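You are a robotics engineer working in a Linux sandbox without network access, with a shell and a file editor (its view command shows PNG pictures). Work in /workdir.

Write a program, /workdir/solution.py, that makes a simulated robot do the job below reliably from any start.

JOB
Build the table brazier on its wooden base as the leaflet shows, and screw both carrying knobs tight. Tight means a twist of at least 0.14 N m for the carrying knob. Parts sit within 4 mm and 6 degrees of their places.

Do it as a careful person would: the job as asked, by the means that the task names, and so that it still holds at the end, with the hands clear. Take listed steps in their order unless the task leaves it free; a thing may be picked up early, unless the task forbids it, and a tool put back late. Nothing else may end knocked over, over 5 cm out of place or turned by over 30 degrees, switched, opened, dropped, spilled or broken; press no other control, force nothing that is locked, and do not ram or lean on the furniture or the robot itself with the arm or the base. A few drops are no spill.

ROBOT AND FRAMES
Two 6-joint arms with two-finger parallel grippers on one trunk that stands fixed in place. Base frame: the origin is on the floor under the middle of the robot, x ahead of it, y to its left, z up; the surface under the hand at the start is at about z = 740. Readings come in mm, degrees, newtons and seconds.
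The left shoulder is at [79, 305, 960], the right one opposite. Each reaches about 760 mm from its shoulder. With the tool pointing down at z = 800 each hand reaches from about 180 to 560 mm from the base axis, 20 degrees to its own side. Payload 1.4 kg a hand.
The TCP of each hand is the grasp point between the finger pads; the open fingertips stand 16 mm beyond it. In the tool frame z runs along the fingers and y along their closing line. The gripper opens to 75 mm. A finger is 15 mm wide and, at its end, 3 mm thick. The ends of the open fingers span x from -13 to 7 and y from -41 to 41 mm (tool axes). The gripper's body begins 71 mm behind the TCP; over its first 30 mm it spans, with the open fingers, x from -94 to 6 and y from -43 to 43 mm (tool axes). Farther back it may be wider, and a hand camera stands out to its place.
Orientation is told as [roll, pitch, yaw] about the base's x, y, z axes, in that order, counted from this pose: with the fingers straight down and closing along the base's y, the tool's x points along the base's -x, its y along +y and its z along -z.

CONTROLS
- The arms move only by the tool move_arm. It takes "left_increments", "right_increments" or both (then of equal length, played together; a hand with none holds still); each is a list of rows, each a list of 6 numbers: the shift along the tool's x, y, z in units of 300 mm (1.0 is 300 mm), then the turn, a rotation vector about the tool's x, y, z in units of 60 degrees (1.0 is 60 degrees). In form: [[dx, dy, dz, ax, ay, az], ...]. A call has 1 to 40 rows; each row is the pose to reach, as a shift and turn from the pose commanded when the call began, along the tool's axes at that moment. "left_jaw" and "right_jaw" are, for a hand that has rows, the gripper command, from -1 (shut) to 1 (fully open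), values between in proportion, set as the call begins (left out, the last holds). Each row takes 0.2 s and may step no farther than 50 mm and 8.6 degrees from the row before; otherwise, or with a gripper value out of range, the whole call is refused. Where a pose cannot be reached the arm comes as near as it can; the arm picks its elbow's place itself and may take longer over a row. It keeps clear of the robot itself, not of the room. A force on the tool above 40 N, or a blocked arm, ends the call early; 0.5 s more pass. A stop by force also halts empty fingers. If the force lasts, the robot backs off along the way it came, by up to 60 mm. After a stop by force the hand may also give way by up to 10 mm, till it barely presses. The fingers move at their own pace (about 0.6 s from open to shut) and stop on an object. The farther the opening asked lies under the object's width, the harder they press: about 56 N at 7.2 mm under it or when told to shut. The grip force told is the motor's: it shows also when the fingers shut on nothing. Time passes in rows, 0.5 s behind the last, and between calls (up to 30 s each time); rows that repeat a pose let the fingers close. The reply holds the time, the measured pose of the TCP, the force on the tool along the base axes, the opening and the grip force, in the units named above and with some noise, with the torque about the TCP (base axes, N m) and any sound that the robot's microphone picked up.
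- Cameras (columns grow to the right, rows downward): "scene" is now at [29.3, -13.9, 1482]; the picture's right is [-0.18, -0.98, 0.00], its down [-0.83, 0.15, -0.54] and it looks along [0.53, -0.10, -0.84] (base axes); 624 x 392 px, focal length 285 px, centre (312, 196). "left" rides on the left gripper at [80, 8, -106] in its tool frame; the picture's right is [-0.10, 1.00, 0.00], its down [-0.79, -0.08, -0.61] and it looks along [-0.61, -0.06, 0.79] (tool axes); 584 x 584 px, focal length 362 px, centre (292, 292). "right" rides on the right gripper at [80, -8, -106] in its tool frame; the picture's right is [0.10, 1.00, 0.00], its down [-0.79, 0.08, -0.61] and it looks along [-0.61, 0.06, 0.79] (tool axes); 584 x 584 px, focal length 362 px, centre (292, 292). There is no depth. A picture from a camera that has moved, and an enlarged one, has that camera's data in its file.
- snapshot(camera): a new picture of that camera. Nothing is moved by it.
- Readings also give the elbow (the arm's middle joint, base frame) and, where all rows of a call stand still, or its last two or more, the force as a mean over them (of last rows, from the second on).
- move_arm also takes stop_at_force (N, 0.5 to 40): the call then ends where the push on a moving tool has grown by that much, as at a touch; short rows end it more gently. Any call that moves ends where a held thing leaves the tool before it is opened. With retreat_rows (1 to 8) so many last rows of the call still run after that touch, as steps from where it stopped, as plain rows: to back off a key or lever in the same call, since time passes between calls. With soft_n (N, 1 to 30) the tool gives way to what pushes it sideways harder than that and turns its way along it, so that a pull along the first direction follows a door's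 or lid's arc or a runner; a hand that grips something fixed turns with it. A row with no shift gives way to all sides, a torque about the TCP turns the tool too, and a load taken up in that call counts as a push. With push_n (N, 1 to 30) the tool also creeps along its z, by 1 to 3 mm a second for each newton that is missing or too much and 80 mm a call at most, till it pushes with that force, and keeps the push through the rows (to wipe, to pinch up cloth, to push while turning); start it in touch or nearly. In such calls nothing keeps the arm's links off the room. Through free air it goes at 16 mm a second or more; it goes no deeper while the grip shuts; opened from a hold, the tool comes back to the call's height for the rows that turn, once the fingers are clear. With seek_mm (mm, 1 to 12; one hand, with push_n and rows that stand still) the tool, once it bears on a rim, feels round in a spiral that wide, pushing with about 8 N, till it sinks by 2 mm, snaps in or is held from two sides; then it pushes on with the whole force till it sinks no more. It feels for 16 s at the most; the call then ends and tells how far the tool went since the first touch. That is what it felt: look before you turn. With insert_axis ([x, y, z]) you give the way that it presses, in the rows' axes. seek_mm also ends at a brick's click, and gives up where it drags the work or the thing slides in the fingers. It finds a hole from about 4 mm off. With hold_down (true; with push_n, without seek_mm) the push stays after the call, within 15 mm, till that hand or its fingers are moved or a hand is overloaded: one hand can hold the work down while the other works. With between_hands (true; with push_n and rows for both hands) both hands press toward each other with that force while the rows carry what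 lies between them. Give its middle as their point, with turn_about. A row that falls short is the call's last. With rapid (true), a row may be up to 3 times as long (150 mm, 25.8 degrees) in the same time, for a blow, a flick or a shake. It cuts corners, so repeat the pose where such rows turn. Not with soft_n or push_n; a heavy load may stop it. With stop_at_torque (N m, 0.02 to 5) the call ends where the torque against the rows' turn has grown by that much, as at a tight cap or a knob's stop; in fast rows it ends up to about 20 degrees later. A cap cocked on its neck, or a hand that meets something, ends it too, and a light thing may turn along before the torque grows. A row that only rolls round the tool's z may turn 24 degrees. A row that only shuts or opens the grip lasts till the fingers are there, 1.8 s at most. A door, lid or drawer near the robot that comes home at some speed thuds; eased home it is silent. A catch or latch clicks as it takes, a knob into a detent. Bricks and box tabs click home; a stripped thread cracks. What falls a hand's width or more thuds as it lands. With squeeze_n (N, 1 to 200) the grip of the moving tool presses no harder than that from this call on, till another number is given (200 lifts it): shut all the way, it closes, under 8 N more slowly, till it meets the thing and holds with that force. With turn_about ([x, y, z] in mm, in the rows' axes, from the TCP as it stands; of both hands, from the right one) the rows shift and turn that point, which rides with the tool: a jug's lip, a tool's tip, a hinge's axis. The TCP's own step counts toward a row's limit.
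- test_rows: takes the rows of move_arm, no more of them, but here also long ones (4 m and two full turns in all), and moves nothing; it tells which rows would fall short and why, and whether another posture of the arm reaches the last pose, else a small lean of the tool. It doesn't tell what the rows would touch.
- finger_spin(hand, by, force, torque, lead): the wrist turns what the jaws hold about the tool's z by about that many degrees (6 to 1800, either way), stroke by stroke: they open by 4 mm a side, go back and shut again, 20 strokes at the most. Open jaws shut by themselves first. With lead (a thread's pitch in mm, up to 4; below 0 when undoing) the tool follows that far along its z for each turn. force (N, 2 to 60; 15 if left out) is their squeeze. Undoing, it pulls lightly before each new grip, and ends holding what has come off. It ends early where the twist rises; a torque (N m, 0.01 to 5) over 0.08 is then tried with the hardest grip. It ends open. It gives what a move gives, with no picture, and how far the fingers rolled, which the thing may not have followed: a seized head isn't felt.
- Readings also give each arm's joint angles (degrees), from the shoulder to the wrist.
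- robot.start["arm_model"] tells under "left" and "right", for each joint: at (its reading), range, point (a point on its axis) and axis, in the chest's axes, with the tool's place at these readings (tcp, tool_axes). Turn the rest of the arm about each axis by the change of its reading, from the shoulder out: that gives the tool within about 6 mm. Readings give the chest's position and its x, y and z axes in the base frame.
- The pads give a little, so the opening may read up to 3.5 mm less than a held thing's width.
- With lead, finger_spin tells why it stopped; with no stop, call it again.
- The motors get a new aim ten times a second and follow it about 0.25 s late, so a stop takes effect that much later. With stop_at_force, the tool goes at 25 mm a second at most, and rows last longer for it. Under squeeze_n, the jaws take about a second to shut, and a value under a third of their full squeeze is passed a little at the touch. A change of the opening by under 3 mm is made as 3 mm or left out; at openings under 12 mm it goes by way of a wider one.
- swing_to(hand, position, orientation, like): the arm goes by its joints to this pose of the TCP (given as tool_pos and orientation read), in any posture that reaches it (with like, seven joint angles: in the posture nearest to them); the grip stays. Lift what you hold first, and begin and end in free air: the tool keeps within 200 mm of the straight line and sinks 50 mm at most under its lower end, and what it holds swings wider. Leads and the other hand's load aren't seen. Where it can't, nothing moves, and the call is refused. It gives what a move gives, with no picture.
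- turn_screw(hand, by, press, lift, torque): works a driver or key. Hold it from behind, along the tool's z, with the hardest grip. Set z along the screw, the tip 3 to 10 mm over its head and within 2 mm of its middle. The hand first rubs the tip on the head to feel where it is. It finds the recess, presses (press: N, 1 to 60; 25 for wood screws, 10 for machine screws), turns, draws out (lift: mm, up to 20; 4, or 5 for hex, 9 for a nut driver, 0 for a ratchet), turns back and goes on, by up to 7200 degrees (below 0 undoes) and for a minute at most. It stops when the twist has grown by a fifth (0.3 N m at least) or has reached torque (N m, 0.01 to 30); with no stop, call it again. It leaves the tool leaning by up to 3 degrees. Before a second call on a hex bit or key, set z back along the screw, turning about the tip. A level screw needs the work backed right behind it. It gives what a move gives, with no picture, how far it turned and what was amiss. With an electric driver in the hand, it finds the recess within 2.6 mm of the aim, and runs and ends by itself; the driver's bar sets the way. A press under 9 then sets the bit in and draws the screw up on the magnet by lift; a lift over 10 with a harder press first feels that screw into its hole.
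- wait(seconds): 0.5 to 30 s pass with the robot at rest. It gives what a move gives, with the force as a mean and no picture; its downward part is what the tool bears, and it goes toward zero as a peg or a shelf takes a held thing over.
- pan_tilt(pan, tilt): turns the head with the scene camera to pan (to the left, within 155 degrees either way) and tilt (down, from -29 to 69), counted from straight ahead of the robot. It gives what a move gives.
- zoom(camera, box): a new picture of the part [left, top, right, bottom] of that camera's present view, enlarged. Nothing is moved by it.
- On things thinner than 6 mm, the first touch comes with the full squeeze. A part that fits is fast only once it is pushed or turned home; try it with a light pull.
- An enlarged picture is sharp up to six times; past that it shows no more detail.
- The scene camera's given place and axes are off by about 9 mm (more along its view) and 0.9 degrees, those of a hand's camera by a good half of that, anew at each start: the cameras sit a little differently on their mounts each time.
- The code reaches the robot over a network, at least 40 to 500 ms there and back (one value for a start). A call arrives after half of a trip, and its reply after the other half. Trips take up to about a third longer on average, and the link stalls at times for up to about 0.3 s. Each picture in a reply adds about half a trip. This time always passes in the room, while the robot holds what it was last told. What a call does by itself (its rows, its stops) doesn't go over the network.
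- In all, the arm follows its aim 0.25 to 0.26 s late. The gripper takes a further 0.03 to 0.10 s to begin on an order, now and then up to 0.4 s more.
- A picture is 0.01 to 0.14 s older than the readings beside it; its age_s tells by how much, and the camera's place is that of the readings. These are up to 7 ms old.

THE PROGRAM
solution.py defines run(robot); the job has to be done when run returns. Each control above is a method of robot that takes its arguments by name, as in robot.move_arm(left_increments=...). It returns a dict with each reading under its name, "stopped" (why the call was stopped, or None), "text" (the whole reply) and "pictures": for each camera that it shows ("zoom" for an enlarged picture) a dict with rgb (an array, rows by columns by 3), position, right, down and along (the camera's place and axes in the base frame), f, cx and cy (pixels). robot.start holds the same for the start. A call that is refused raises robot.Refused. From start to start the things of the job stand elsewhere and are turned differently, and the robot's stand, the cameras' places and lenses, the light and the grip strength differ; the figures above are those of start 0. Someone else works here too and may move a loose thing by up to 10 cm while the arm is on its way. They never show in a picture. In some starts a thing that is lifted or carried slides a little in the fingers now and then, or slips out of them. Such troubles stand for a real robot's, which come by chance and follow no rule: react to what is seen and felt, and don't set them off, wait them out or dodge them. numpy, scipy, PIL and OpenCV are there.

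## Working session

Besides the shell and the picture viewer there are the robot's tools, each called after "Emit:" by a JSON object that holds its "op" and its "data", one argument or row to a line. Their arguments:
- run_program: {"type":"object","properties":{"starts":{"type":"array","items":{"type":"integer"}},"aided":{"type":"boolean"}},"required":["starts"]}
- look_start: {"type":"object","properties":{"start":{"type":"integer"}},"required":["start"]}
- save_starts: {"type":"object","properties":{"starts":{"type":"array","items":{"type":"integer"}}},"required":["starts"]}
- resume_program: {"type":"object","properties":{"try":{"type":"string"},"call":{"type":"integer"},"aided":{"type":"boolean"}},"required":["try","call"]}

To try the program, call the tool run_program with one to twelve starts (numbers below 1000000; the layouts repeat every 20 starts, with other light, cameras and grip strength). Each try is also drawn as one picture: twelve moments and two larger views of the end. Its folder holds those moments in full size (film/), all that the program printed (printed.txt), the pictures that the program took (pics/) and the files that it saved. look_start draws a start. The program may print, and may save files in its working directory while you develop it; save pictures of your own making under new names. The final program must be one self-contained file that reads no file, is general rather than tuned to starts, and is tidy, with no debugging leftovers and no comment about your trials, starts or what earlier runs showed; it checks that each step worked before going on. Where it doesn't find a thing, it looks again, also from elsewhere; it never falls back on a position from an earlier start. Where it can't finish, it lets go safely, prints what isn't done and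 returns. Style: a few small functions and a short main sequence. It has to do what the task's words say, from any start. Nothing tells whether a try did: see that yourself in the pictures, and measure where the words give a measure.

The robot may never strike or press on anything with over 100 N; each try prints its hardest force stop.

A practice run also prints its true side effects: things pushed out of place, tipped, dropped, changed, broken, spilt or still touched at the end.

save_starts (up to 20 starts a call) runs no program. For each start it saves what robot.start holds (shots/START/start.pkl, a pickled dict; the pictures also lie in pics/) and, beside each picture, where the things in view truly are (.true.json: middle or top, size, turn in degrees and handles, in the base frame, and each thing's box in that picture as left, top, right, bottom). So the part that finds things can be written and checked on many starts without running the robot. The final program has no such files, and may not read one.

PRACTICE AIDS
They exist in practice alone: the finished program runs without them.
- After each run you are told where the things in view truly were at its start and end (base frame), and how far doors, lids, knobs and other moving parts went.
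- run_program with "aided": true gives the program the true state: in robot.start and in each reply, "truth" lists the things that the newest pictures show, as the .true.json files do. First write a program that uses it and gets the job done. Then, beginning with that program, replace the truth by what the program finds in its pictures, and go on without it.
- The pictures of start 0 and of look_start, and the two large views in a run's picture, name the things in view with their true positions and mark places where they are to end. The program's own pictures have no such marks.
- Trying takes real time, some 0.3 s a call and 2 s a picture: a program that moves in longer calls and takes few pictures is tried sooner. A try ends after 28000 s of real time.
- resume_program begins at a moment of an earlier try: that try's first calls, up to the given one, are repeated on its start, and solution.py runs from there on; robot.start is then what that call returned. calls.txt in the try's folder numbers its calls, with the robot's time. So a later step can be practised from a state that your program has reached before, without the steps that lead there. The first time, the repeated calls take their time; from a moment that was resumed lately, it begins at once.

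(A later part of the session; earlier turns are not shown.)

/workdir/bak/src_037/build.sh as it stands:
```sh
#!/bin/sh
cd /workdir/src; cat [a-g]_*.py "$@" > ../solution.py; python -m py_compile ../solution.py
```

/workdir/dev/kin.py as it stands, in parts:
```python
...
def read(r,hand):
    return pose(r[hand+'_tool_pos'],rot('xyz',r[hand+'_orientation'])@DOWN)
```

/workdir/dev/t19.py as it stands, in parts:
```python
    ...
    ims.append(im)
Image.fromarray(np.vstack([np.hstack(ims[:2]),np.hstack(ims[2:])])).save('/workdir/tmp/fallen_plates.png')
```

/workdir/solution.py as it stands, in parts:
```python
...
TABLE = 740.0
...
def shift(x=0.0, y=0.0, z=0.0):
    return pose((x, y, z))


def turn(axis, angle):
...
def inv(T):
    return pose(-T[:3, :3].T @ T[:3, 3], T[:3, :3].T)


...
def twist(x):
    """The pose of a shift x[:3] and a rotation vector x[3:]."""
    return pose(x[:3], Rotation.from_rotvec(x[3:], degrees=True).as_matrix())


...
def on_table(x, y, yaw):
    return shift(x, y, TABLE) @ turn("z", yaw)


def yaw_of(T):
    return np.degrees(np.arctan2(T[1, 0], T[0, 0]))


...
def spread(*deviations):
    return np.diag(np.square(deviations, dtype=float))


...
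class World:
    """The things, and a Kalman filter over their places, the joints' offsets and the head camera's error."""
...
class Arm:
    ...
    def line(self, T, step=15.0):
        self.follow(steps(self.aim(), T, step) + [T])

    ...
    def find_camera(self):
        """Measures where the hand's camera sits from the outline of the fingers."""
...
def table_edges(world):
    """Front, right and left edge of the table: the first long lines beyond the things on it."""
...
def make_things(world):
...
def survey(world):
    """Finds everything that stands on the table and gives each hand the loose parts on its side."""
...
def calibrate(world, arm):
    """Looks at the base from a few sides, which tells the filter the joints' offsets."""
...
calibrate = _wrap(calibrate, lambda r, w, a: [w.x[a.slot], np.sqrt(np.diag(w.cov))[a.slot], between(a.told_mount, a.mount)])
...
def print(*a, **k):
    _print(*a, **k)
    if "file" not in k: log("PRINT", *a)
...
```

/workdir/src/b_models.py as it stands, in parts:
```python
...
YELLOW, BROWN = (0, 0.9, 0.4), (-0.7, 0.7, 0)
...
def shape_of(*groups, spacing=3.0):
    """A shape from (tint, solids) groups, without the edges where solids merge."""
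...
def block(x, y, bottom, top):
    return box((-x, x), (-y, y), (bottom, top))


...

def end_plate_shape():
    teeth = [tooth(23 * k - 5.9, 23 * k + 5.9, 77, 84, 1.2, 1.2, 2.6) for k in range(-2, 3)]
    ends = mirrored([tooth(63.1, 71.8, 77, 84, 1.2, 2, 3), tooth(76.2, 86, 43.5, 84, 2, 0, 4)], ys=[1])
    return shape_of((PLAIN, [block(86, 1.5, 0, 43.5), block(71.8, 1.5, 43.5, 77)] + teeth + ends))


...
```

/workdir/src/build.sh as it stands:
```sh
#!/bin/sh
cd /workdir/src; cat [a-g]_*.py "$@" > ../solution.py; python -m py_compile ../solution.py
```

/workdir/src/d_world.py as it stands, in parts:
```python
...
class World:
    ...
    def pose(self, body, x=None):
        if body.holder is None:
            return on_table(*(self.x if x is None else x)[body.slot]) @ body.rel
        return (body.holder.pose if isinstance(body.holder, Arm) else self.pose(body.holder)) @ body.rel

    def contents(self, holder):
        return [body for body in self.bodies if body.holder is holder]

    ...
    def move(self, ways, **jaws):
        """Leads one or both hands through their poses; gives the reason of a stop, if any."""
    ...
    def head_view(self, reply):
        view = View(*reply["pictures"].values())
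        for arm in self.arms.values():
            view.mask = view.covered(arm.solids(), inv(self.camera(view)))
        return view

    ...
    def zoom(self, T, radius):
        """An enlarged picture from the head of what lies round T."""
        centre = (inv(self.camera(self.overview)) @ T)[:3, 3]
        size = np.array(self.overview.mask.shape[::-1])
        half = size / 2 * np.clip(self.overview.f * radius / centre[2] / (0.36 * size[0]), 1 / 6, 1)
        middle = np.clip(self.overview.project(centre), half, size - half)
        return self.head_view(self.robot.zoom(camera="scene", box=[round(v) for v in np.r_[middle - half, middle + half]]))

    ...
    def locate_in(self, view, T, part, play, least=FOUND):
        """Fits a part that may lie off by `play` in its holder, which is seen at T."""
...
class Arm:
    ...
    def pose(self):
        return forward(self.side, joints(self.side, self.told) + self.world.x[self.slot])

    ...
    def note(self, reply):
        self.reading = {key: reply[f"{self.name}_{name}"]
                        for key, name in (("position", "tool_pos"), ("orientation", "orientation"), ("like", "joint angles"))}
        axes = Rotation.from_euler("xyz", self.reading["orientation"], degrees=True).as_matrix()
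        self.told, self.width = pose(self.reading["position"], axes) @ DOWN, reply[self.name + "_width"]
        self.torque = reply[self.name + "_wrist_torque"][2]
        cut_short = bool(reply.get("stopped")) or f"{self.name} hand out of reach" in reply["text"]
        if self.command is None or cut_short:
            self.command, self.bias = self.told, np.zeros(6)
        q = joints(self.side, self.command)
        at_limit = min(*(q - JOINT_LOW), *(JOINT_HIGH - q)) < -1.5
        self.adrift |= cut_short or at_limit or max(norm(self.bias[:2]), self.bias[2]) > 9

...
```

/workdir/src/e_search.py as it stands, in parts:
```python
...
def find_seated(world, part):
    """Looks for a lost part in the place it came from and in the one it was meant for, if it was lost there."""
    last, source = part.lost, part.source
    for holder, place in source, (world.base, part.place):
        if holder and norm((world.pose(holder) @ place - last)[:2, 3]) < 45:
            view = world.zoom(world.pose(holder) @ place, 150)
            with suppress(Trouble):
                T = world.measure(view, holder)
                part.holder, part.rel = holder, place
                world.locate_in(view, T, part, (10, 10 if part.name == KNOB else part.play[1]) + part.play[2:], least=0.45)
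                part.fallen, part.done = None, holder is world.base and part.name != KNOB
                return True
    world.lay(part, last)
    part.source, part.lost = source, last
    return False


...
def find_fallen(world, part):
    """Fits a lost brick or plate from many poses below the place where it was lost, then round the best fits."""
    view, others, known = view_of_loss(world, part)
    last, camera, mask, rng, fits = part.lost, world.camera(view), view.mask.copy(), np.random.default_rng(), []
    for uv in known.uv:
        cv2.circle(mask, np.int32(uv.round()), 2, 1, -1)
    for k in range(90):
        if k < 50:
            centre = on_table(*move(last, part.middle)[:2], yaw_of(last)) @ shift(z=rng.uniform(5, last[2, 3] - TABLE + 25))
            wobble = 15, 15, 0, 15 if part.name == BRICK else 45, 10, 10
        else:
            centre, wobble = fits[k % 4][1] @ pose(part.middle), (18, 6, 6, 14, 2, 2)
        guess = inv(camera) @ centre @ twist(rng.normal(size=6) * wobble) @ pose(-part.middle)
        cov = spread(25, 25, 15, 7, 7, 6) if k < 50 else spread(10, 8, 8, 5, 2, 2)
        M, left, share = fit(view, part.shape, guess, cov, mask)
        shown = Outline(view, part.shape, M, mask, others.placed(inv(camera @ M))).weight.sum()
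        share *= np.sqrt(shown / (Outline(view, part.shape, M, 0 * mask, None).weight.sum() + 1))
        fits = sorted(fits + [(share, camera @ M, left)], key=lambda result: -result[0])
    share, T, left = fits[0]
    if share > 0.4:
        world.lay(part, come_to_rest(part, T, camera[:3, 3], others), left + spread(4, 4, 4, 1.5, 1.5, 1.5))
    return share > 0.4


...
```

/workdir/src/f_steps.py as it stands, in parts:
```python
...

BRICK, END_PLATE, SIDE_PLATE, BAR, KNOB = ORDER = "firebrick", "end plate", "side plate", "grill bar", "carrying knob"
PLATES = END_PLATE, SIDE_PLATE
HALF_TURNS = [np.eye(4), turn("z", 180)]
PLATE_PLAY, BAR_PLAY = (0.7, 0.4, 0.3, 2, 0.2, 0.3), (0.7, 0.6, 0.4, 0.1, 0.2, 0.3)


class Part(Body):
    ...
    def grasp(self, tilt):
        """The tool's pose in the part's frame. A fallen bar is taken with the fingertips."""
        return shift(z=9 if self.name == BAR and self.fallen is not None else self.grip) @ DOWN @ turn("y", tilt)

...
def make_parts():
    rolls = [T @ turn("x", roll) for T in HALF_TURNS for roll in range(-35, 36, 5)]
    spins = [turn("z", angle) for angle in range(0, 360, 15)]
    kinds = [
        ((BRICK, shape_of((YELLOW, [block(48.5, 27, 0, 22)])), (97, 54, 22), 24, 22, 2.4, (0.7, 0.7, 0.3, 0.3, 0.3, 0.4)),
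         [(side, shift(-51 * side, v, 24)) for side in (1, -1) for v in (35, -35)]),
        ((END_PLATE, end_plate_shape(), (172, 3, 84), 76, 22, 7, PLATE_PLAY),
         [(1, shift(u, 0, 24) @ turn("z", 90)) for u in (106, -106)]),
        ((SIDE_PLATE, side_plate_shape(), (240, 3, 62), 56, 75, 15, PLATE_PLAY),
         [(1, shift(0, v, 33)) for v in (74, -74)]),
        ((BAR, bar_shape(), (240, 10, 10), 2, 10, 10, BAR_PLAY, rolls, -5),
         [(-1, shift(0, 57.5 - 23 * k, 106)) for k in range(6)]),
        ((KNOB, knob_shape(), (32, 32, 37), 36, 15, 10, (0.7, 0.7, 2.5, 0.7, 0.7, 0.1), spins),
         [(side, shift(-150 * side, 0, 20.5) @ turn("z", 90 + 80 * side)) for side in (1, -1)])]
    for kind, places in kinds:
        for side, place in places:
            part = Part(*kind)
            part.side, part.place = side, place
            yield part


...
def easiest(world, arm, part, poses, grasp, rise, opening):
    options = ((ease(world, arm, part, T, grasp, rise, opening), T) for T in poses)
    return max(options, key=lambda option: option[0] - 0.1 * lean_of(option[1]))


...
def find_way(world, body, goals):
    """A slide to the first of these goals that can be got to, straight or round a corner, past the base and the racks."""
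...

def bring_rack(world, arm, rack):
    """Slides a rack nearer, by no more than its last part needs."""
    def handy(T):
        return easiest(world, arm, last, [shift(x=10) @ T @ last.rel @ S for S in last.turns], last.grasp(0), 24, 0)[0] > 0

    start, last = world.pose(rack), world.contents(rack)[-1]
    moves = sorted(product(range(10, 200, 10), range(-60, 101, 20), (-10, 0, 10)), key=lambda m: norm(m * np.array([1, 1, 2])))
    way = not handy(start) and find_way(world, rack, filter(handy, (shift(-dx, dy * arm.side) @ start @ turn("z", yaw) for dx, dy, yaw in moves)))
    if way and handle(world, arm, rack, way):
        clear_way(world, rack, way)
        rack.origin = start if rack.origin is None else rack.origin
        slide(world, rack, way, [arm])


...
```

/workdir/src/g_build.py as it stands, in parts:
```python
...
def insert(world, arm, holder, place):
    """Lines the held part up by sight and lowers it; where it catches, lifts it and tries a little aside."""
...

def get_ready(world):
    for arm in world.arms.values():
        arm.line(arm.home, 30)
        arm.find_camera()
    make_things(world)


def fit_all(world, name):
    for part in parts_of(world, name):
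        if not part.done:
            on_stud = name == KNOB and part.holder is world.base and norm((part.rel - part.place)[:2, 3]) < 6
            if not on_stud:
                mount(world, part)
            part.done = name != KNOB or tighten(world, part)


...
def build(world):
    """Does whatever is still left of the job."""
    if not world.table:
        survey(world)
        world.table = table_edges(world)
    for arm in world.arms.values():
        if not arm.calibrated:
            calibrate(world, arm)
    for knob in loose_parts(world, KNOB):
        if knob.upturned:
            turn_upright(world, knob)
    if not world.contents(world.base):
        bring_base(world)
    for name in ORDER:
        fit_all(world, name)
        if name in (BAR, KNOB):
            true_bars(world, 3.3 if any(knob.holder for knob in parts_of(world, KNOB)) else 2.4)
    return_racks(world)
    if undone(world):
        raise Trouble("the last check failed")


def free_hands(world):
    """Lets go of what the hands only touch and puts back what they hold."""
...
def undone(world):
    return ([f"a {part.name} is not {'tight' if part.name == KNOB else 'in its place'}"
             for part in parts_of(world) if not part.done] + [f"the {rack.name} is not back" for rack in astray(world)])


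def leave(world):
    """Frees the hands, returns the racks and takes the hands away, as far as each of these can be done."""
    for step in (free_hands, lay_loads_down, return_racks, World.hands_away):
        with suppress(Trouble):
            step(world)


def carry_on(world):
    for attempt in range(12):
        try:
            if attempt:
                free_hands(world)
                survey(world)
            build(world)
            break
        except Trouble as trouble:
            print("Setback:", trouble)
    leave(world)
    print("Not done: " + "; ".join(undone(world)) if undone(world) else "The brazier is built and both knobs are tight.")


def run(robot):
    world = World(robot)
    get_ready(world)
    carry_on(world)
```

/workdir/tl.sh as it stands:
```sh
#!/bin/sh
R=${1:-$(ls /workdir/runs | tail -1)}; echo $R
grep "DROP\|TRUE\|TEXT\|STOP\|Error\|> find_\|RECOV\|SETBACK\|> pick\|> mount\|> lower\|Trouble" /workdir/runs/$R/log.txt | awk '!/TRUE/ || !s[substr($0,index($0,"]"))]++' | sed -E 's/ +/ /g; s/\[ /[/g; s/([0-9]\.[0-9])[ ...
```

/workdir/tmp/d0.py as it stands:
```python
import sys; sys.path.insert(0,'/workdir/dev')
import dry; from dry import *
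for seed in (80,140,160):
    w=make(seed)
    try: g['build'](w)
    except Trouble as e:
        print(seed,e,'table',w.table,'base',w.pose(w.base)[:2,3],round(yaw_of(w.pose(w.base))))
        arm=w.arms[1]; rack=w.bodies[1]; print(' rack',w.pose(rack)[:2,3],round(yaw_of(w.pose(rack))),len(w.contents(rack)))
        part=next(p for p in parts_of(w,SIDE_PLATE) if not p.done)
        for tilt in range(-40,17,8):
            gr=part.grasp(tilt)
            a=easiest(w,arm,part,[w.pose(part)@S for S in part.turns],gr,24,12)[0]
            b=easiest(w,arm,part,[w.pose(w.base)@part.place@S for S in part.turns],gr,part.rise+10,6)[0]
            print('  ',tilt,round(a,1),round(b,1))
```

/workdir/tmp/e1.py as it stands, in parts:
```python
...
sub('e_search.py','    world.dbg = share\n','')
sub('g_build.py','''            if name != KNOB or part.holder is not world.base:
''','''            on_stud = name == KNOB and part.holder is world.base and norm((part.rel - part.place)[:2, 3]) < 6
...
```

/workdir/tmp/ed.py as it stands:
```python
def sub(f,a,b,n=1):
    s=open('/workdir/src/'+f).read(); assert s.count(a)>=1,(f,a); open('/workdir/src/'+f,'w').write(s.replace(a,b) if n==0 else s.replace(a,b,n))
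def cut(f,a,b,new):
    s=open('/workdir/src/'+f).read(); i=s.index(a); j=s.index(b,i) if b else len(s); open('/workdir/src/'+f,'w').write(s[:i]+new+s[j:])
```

Emit:
{"op": "resume_program", "data": {
  "try": "038_start43",
  "call": 365
}}

```text
start 43: the program ran to its end; ended at 768 s after 63 calls; force stops 0; side effects: none; picture: runs/044_start43/film.png
truly, at the start (base frame, mm): brazier base middle [506.0, 21.0, 763.0], turned 87.0 degrees; firebrick middle [370.0, 364.0, 751.0], turned 82.0 degrees; firebrick middle [324.0, 119.0, 751.0], turned -21.0 degrees; firebrick middle [281.0, -90.0, 751.0], turned -104.0 degrees; firebrick middle [282.0, -271.0, 751.0], turned -104.0 degrees; notched end plate middle [465.0, 397.0, 792.0], turned -110.0 degrees; side plate middle [551.0, 366.0, 781.0], turned -110.0 degrees; notched end plate middle [508.0, 381.0, 792.0], turned -110.0 degrees; side plate middle [595.0, 351.0, 781.0], turned -110.0 degrees; grill bar middle [361.0, -318.0, 767.0], turned -84.0 degrees; grill bar middle [401.0, -314.0, 767.0], turned -84.0 degrees; grill bar middle [441.0, -310.0, 767.0], turned -84.0 degrees; grill bar middle [481.0, -305.0, 767.0], turned -84.0 degrees; grill bar middle [520.0, -301.0, 767.0], turned -84.0 degrees; grill bar middle [560.0, -297.0, 767.0], turned -84.0 degrees; carrying knob middle [313.0, 39.0, 758.0], turned -179.0 degrees
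truly, at the end (base frame, mm): brazier base middle [361.0, 27.0, 763.0], turned 93.0 degrees; firebrick middle [393.0, 80.0, 775.0], turned 93.0 degrees; firebrick middle [323.0, 76.0, 775.0], turned -87.0 degrees; firebrick middle [398.0, -23.0, 775.0], turned -87.0 degrees; firebrick middle [328.0, -26.0, 775.0], turned 94.0 degrees; notched end plate middle [367.0, -79.0, 806.0], turned -177.0 degrees; side plate middle [435.0, 31.0, 805.0], turned 93.0 degrees; notched end plate middle [356.0, 133.0, 806.0], turned -177.0 degrees; grill bar middle [361.0, -318.0, 767.0], turned -84.0 degrees; grill bar middle [401.0, -314.0, 767.0], turned -84.0 degrees; grill bar middle [441.0, -310.0, 767.0], turned -84.0 degrees; grill bar middle [481.0, -305.0, 767.0], turned -84.0 degrees; grill bar middle [520.0, -301.0, 767.0], turned -84.0 degrees; grill bar middle [560.0, -297.0, 767.0], turned -84.0 degrees; carrying knob middle [338.0, 486.0, 758.0], turned -179.0 degrees; carrying knob middle [379.0, -487.0, 758.0], turned 102.0 degrees
```

```bash
cd /workdir; ./tl.sh | head -14
```

```text
044_start43
[377 663] -> find_seated False
[378 663] -> find_fallen True [490.2 285.4 780.4] 41 50 0
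[399 724] -> pick 2.9 [-8.2 0. -53.3 0. 8.1 0. ]
[412 747] -> lower 43.4 [0.8 -2.1 43.4 0.2 -0.4 -0.1] aim [0. 74.]
[423 762] -> lower 5.6 [0.7 0.1 5.6 0.3 -0.1 -0.1] aim [-2.6 74. ]
[428 768] -> mount [0.1 -0. 0.1 0. -0. -0. ]
[428 768] RECOVERED 0
```

```bash
cd /workdir; python - <<'E'
import sys; sys.path.insert(0,'/workdir/tmp')
from ed import *
cut('g_build.py','def get_ready(','def fit_all','''def get_ready(world):
    """Clears the head's view, finds the things and the table's edges, and calibrates the arms."""
    if not world.table:
        for arm in world.arms.values():
            arm.line(arm.home, 30)
            arm.find_camera()
        survey(world)
        world.table = table_edges(world)
    for arm in world.arms.values():
        if not arm.calibrated:
            calibrate(world, arm)


''')
cut('g_build.py','''    if not world.table:
        survey(world)
        world.table = table_edges(world)
    for arm in world.arms.values():
        if not arm.calibrated:
            calibrate(world, arm)
    for knob''','    for knob in loose','')
cut('g_build.py','def carry_on(',None,'''def run(robot):
    world = World(robot)
    make_things(world)
    for attempt in range(12):
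        try:
            if attempt:
                free_hands(world)
                survey(world)
            get_ready(world)
            build(world)
            break
        except Trouble as trouble:
            print("Setback:", trouble)
    leave(world)
    left = undone(world)
    print("Not done: " + "; ".join(left) if left else "The brazier is built and both knobs are tight.")
''')
E
src/build.sh; awk 'length>120{print FILENAME":"FNR": "$0}' src/[a-g]_*.py; python -m pyflakes solution.py 2>&1 | head; wc -l solution.py
```

```text
src/b_models.py:153:     fingers = [box((front, (front + back) / 2, back), (width / 2, width / 2 + thick), [z]) for z, front, back, thick in levels]
src/c_fitting.py:103:         lines = [np.float32((self.uv + tangent * k)[:, None] + normal[:, None] * offsets[:, None]) for k in range(-3, 4)]
src/c_fitting.py:137:         step = 0.8 * np.linalg.cholesky(np.linalg.inv(np.eye(6) + metric / (1.5 * width) ** 2)) if i else 1.3 * np.eye(6)
src/d_world.py:121:         return self.head_view(self.robot.zoom(camera="scene", box=[round(v) for v in np.r_[middle - half, middle + half]]))
src/d_world.py:197:                         for key, name in (("position", "tool_pos"), ("orientation", "orientation"), ("like", "joint angles"))}
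src/e_search.py:95:                 world.locate_in(view, T, part, (10, 10 if part.name == KNOB else part.play[1]) + part.play[2:], least=0.45)
src/e_search.py:140:         beside = [pixel(view.mask, uv + across / length[..., None] * side * view.f / X[..., 2:]) for side in (5, -5, 14, -14)]
src/e_search.py:149:         places = np.r_[places, np.repeat(places, 150, 0) + rng.normal(size=(150 * len(places), 3)) * (1.5, 1.5, 0.6) * width]
src/e_search.py:173:             centre = on_table(*move(last, part.middle)[:2], yaw_of(last)) @ shift(z=rng.uniform(5, last[2, 3] - TABLE + 25))
src/f_steps.py:35:         ((BRICK, shape_of((YELLOW, [block(48.5, 27, 0, 22)])), (97, 54, 22), 24, 22, 2.4, (0.7, 0.7, 0.3, 0.3, 0.3, 0.4)),
src/f_steps.py:322:     """A slide to the first of these goals that can be got to, straight or round a corner, past the base and the racks."""
src/f_steps.py:419:         return easiest(world, arm, last, [shift(x=10) @ T @ last.rel @ S for S in last.turns], last.grasp(0), 24, 0)[0] > 0
src/f_steps.py:422:     moves = sorted(product(range(10, 200, 10), range(-60, 101, 20), (-10, 0, 10)), key=lambda m: norm(m * np.array([1, 1, 2])))
src/f_steps.py:423:     way = not handy(start) and find_way(world, rack, filter(handy, (shift(-dx, dy * arm.side) @ start @ turn("z", yaw) for dx, dy, yaw in moves)))
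python3.13: No module named pyflakes
1713 solution.py
```

```bash
cd /workdir; python - <<'E'
import sys; sys.path.insert(0,'/workdir/tmp')
from ed import *
sub('b_models.py','''(width / 2, width / 2 + thick), [z]) for z, front, back, thick in levels]''','''(width / 2, width / 2 + thick), [z])
               for z, front, back, thick in levels]''')
sub('c_fitting.py','''normal[:, None] * offsets[:, None]) for k in range(-3, 4)]''','''normal[:, None] * offsets[:, None])
                 for k in range(-3, 4)]''')
sub('c_fitting.py','''        step = 0.8 * np.linalg.cholesky(np.linalg.inv(np.eye(6) + metric / (1.5 * width) ** 2)) if i else 1.3 * np.eye(6)
''','''        narrowed = np.linalg.inv(np.eye(6) + metric / (1.5 * width) ** 2)
        step = 0.8 * np.linalg.cholesky(narrowed) if i else 1.3 * np.eye(6)
''')
sub('d_world.py','''        return self.head_view(self.robot.zoom(camera="scene", box=[round(v) for v in np.r_[middle - half, middle + half]]))
''','''        frame = [round(v) for v in np.r_[middle - half, middle + half]]
        return self.head_view(self.robot.zoom(camera="scene", box=frame))
''')
cut('d_world.py','        self.reading = {key','        axes = Rotation','''        names = {"position": "_tool_pos", "orientation": "_orientation", "like": "_joint angles"}
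        self.reading = {key: reply[self.name + name] for key, name in names.items()}
''')
sub('e_search.py','''                world.locate_in(view, T, part, (10, 10 if part.name == KNOB else part.play[1]) + part.play[2:], least=0.45)
''','''                world.locate_in(view, T, part, play, least=0.45)
''')
sub('e_search.py','''    last, source = part.lost, part.source
''','''    last, source = part.lost, part.source
    play = (10, 10 if part.name == KNOB else part.play[1]) + part.play[2:]
''')
sub('e_search.py','''view.f / X[..., 2:]) for side in (5, -5, 14, -14)]''','''view.f / X[..., 2:])
                  for side in (5, -5, 14, -14)]''')
sub('e_search.py','''        places = np.r_[places, np.repeat(places, 150, 0) + rng.normal(size=(150 * len(places), 3)) * (1.5, 1.5, 0.6) * width]
''','''        scatter = rng.normal(size=(150 * len(places), 3)) * (1.5, 1.5, 0.6) * width
        places = np.r_[places, np.repeat(places, 150, 0) + scatter]
''')
sub('e_search.py','''            centre = on_table(*move(last, part.middle)[:2], yaw_of(last)) @ shift(z=rng.uniform(5, last[2, 3] - TABLE + 25))
            wobble = 15, 15, 0, 15 if part.name == BRICK else 45, 10, 10
        else:
            centre, wobble = fits[k % 4][1] @ pose(part.middle), (18, 6, 6, 14, 2, 2)
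        guess = inv(camera) @ centre @ twist(rng.normal(size=6) * wobble) @ pose(-part.middle)
        cov = spread(25, 25, 15, 7, 7, 6) if k < 50 else spread(10, 8, 8, 5, 2, 2)
''','''            centre, cov = below @ shift(z=rng.uniform(5, last[2, 3] - TABLE + 25)), spread(25, 25, 15, 7, 7, 6)
            scatter = 15, 15, 0, 15 if part.name == BRICK else 45, 10, 10
        else:
            centre, cov = fits[k % 4][1] @ pose(part.middle), spread(10, 8, 8, 5, 2, 2)
            scatter = 18, 6, 6, 14, 2, 2
        guess = inv(camera) @ centre @ twist(rng.normal(size=6) * scatter) @ pose(-part.middle)
''')
sub('e_search.py','''    for k in range(90):
''','''    below = on_table(*move(last, part.middle)[:2], yaw_of(last))
    for k in range(90):
''')
sub('f_steps.py','''        ((BRICK, shape_of((YELLOW, [block(48.5, 27, 0, 22)])), (97, 54, 22), 24, 22, 2.4, (0.7, 0.7, 0.3, 0.3, 0.3, 0.4)),''','''        ((BRICK, brick_shape(), (97, 54, 22), 24, 22, 2.4, BRICK_PLAY),''')
sub('f_steps.py','''(32, 32, 37), 36, 15, 10, (0.7, 0.7, 2.5, 0.7, 0.7, 0.1), spins),''','''(32, 32, 37), 36, 15, 10, KNOB_PLAY, spins),''')
sub('f_steps.py','''PLATE_PLAY, BAR_PLAY = (0.7, 0.4, 0.3, 2, 0.2, 0.3), (0.7, 0.6, 0.4, 0.1, 0.2, 0.3)
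''','''BRICK_PLAY, PLATE_PLAY = (0.7, 0.7, 0.3, 0.3, 0.3, 0.4), (0.7, 0.4, 0.3, 2, 0.2, 0.3)
BAR_PLAY, KNOB_PLAY = (0.7, 0.6, 0.4, 0.1, 0.2, 0.3), (0.7, 0.7, 2.5, 0.7, 0.7, 0.1)
''')
sub('b_models.py','def end_plate_shape','''def brick_shape():
    return shape_of((YELLOW, [block(48.5, 27, 0, 22)]))


def end_plate_shape''')
sub('f_steps.py','''BRICK, END_PLATE, SIDE_PLATE, BAR, KNOB = ORDER = "firebrick", "end plate", "side plate", "grill bar", "carrying knob"
''','''ORDER = "firebrick", "notched end plate", "side plate", "grill bar", "carrying knob"
BRICK, END_PLATE, SIDE_PLATE, BAR, KNOB = ORDER
''')
sub('f_steps.py','A slide to the first of these goals that can be got to, straight or round a corner, past the base and the racks.','A slide past the base and the racks, straight or round a corner, to the first goal that it can get to.')
cut('f_steps.py','def bring_rack(','    if way and handle','''def bring_rack(world, arm, rack):
    """Slides a rack nearer, by no more than its last part needs."""
    def handy(T):
        poses = [shift(x=10) @ T @ last.rel @ S for S in last.turns]
        return easiest(world, arm, last, poses, last.grasp(0), 24, 0)[0] > 0

    start, last = world.pose(rack), world.contents(rack)[-1]
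    moves = sorted(product(range(10, 200, 10), range(-60, 101, 20), (-10, 0, 10)),
                   key=lambda m: norm(np.multiply(m, (1, 1, 2))))
    goals = (shift(-dx, dy * arm.side) @ start @ turn("z", yaw) for dx, dy, yaw in moves)
    way = not handy(start) and find_way(world, rack, filter(handy, goals))
''')
E
src/build.sh; awk 'length>120{print FILENAME":"FNR": "$0}' src/[a-g]_*.py; python - <<'E'
import ast,re,collections
s=open('/workdir/solution.py').read(); t=ast.parse(s)
names=[n.name for n in ast.walk(t) if isinstance(n,(ast.FunctionDef,ast.ClassDef))]+[x.id for n in t.body if isinstance(n,ast.Assign) for tg in n.targets for x in ast.walk(tg) if isinstance(x,ast.Name)]
print('unused',[n for n in names if len(re.findall(r'\b'+n+r'\b',s))<2])
print([ (n.name,n.end_lineno-n.lineno+1) for n in ast.walk(t) if isinstance(n,ast.FunctionDef) and n.end_lineno-n.lineno>24])
print(re.findall(r'.*\b(?:open\(|dbg|truth|trial|debug).*',s))
E
W=100000 python dev/dry.py 0 20 | grep -c " ok "; python tmp/d0.py; src/build.sh hooks.py; cd dev; OMP_NUM_THREADS=1 python t18.py | head -4; cd ..; src/build.sh; tail -5 solution.py
```

```text
unused ['run', '__add__']
[('guesses', 33), ('find_fallen_bar', 33), ('turn_upright', 33)]
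[]
20
038_start41 348 end plate True [-2.  8. -4.] yaw 0 lean 47/48 22s
038_start42 340 end plate True [-6. -1. -1.] yaw -1 lean 11/11 23s
038_start42 403 end plate True [-5. -1. -1.] yaw 0 lean 47/48 23s
038_start43 365 side plate True [-3.  4.  3.] yaw 0 lean 50/50 26s
        except Trouble as trouble:
            print("Setback:", trouble)
    leave(world)
    left = undone(world)
    print("Not done: " + "; ".join(left) if left else "The brazier is built and both knobs are tight.")Traceback (most recent call last):
  File "/workdir/dev/t18.py", line 24, in <module>
    for r in P.imap(one,cases): print(r,flush=True)
                                ~~~~~^^^^^^^^^^^^^^
BrokenPipeError: [Errno 32] Broken pipe
Exception ignored on flushing sys.stdout:
BrokenPipeError: [Errno 32] Broken pipe
```

```bash
cd /workdir; cp -r src bak/src_045; cp solution.py bak/solution_045.py; grep -c "hooks\|pickle" solution.py
```

```text
0
```

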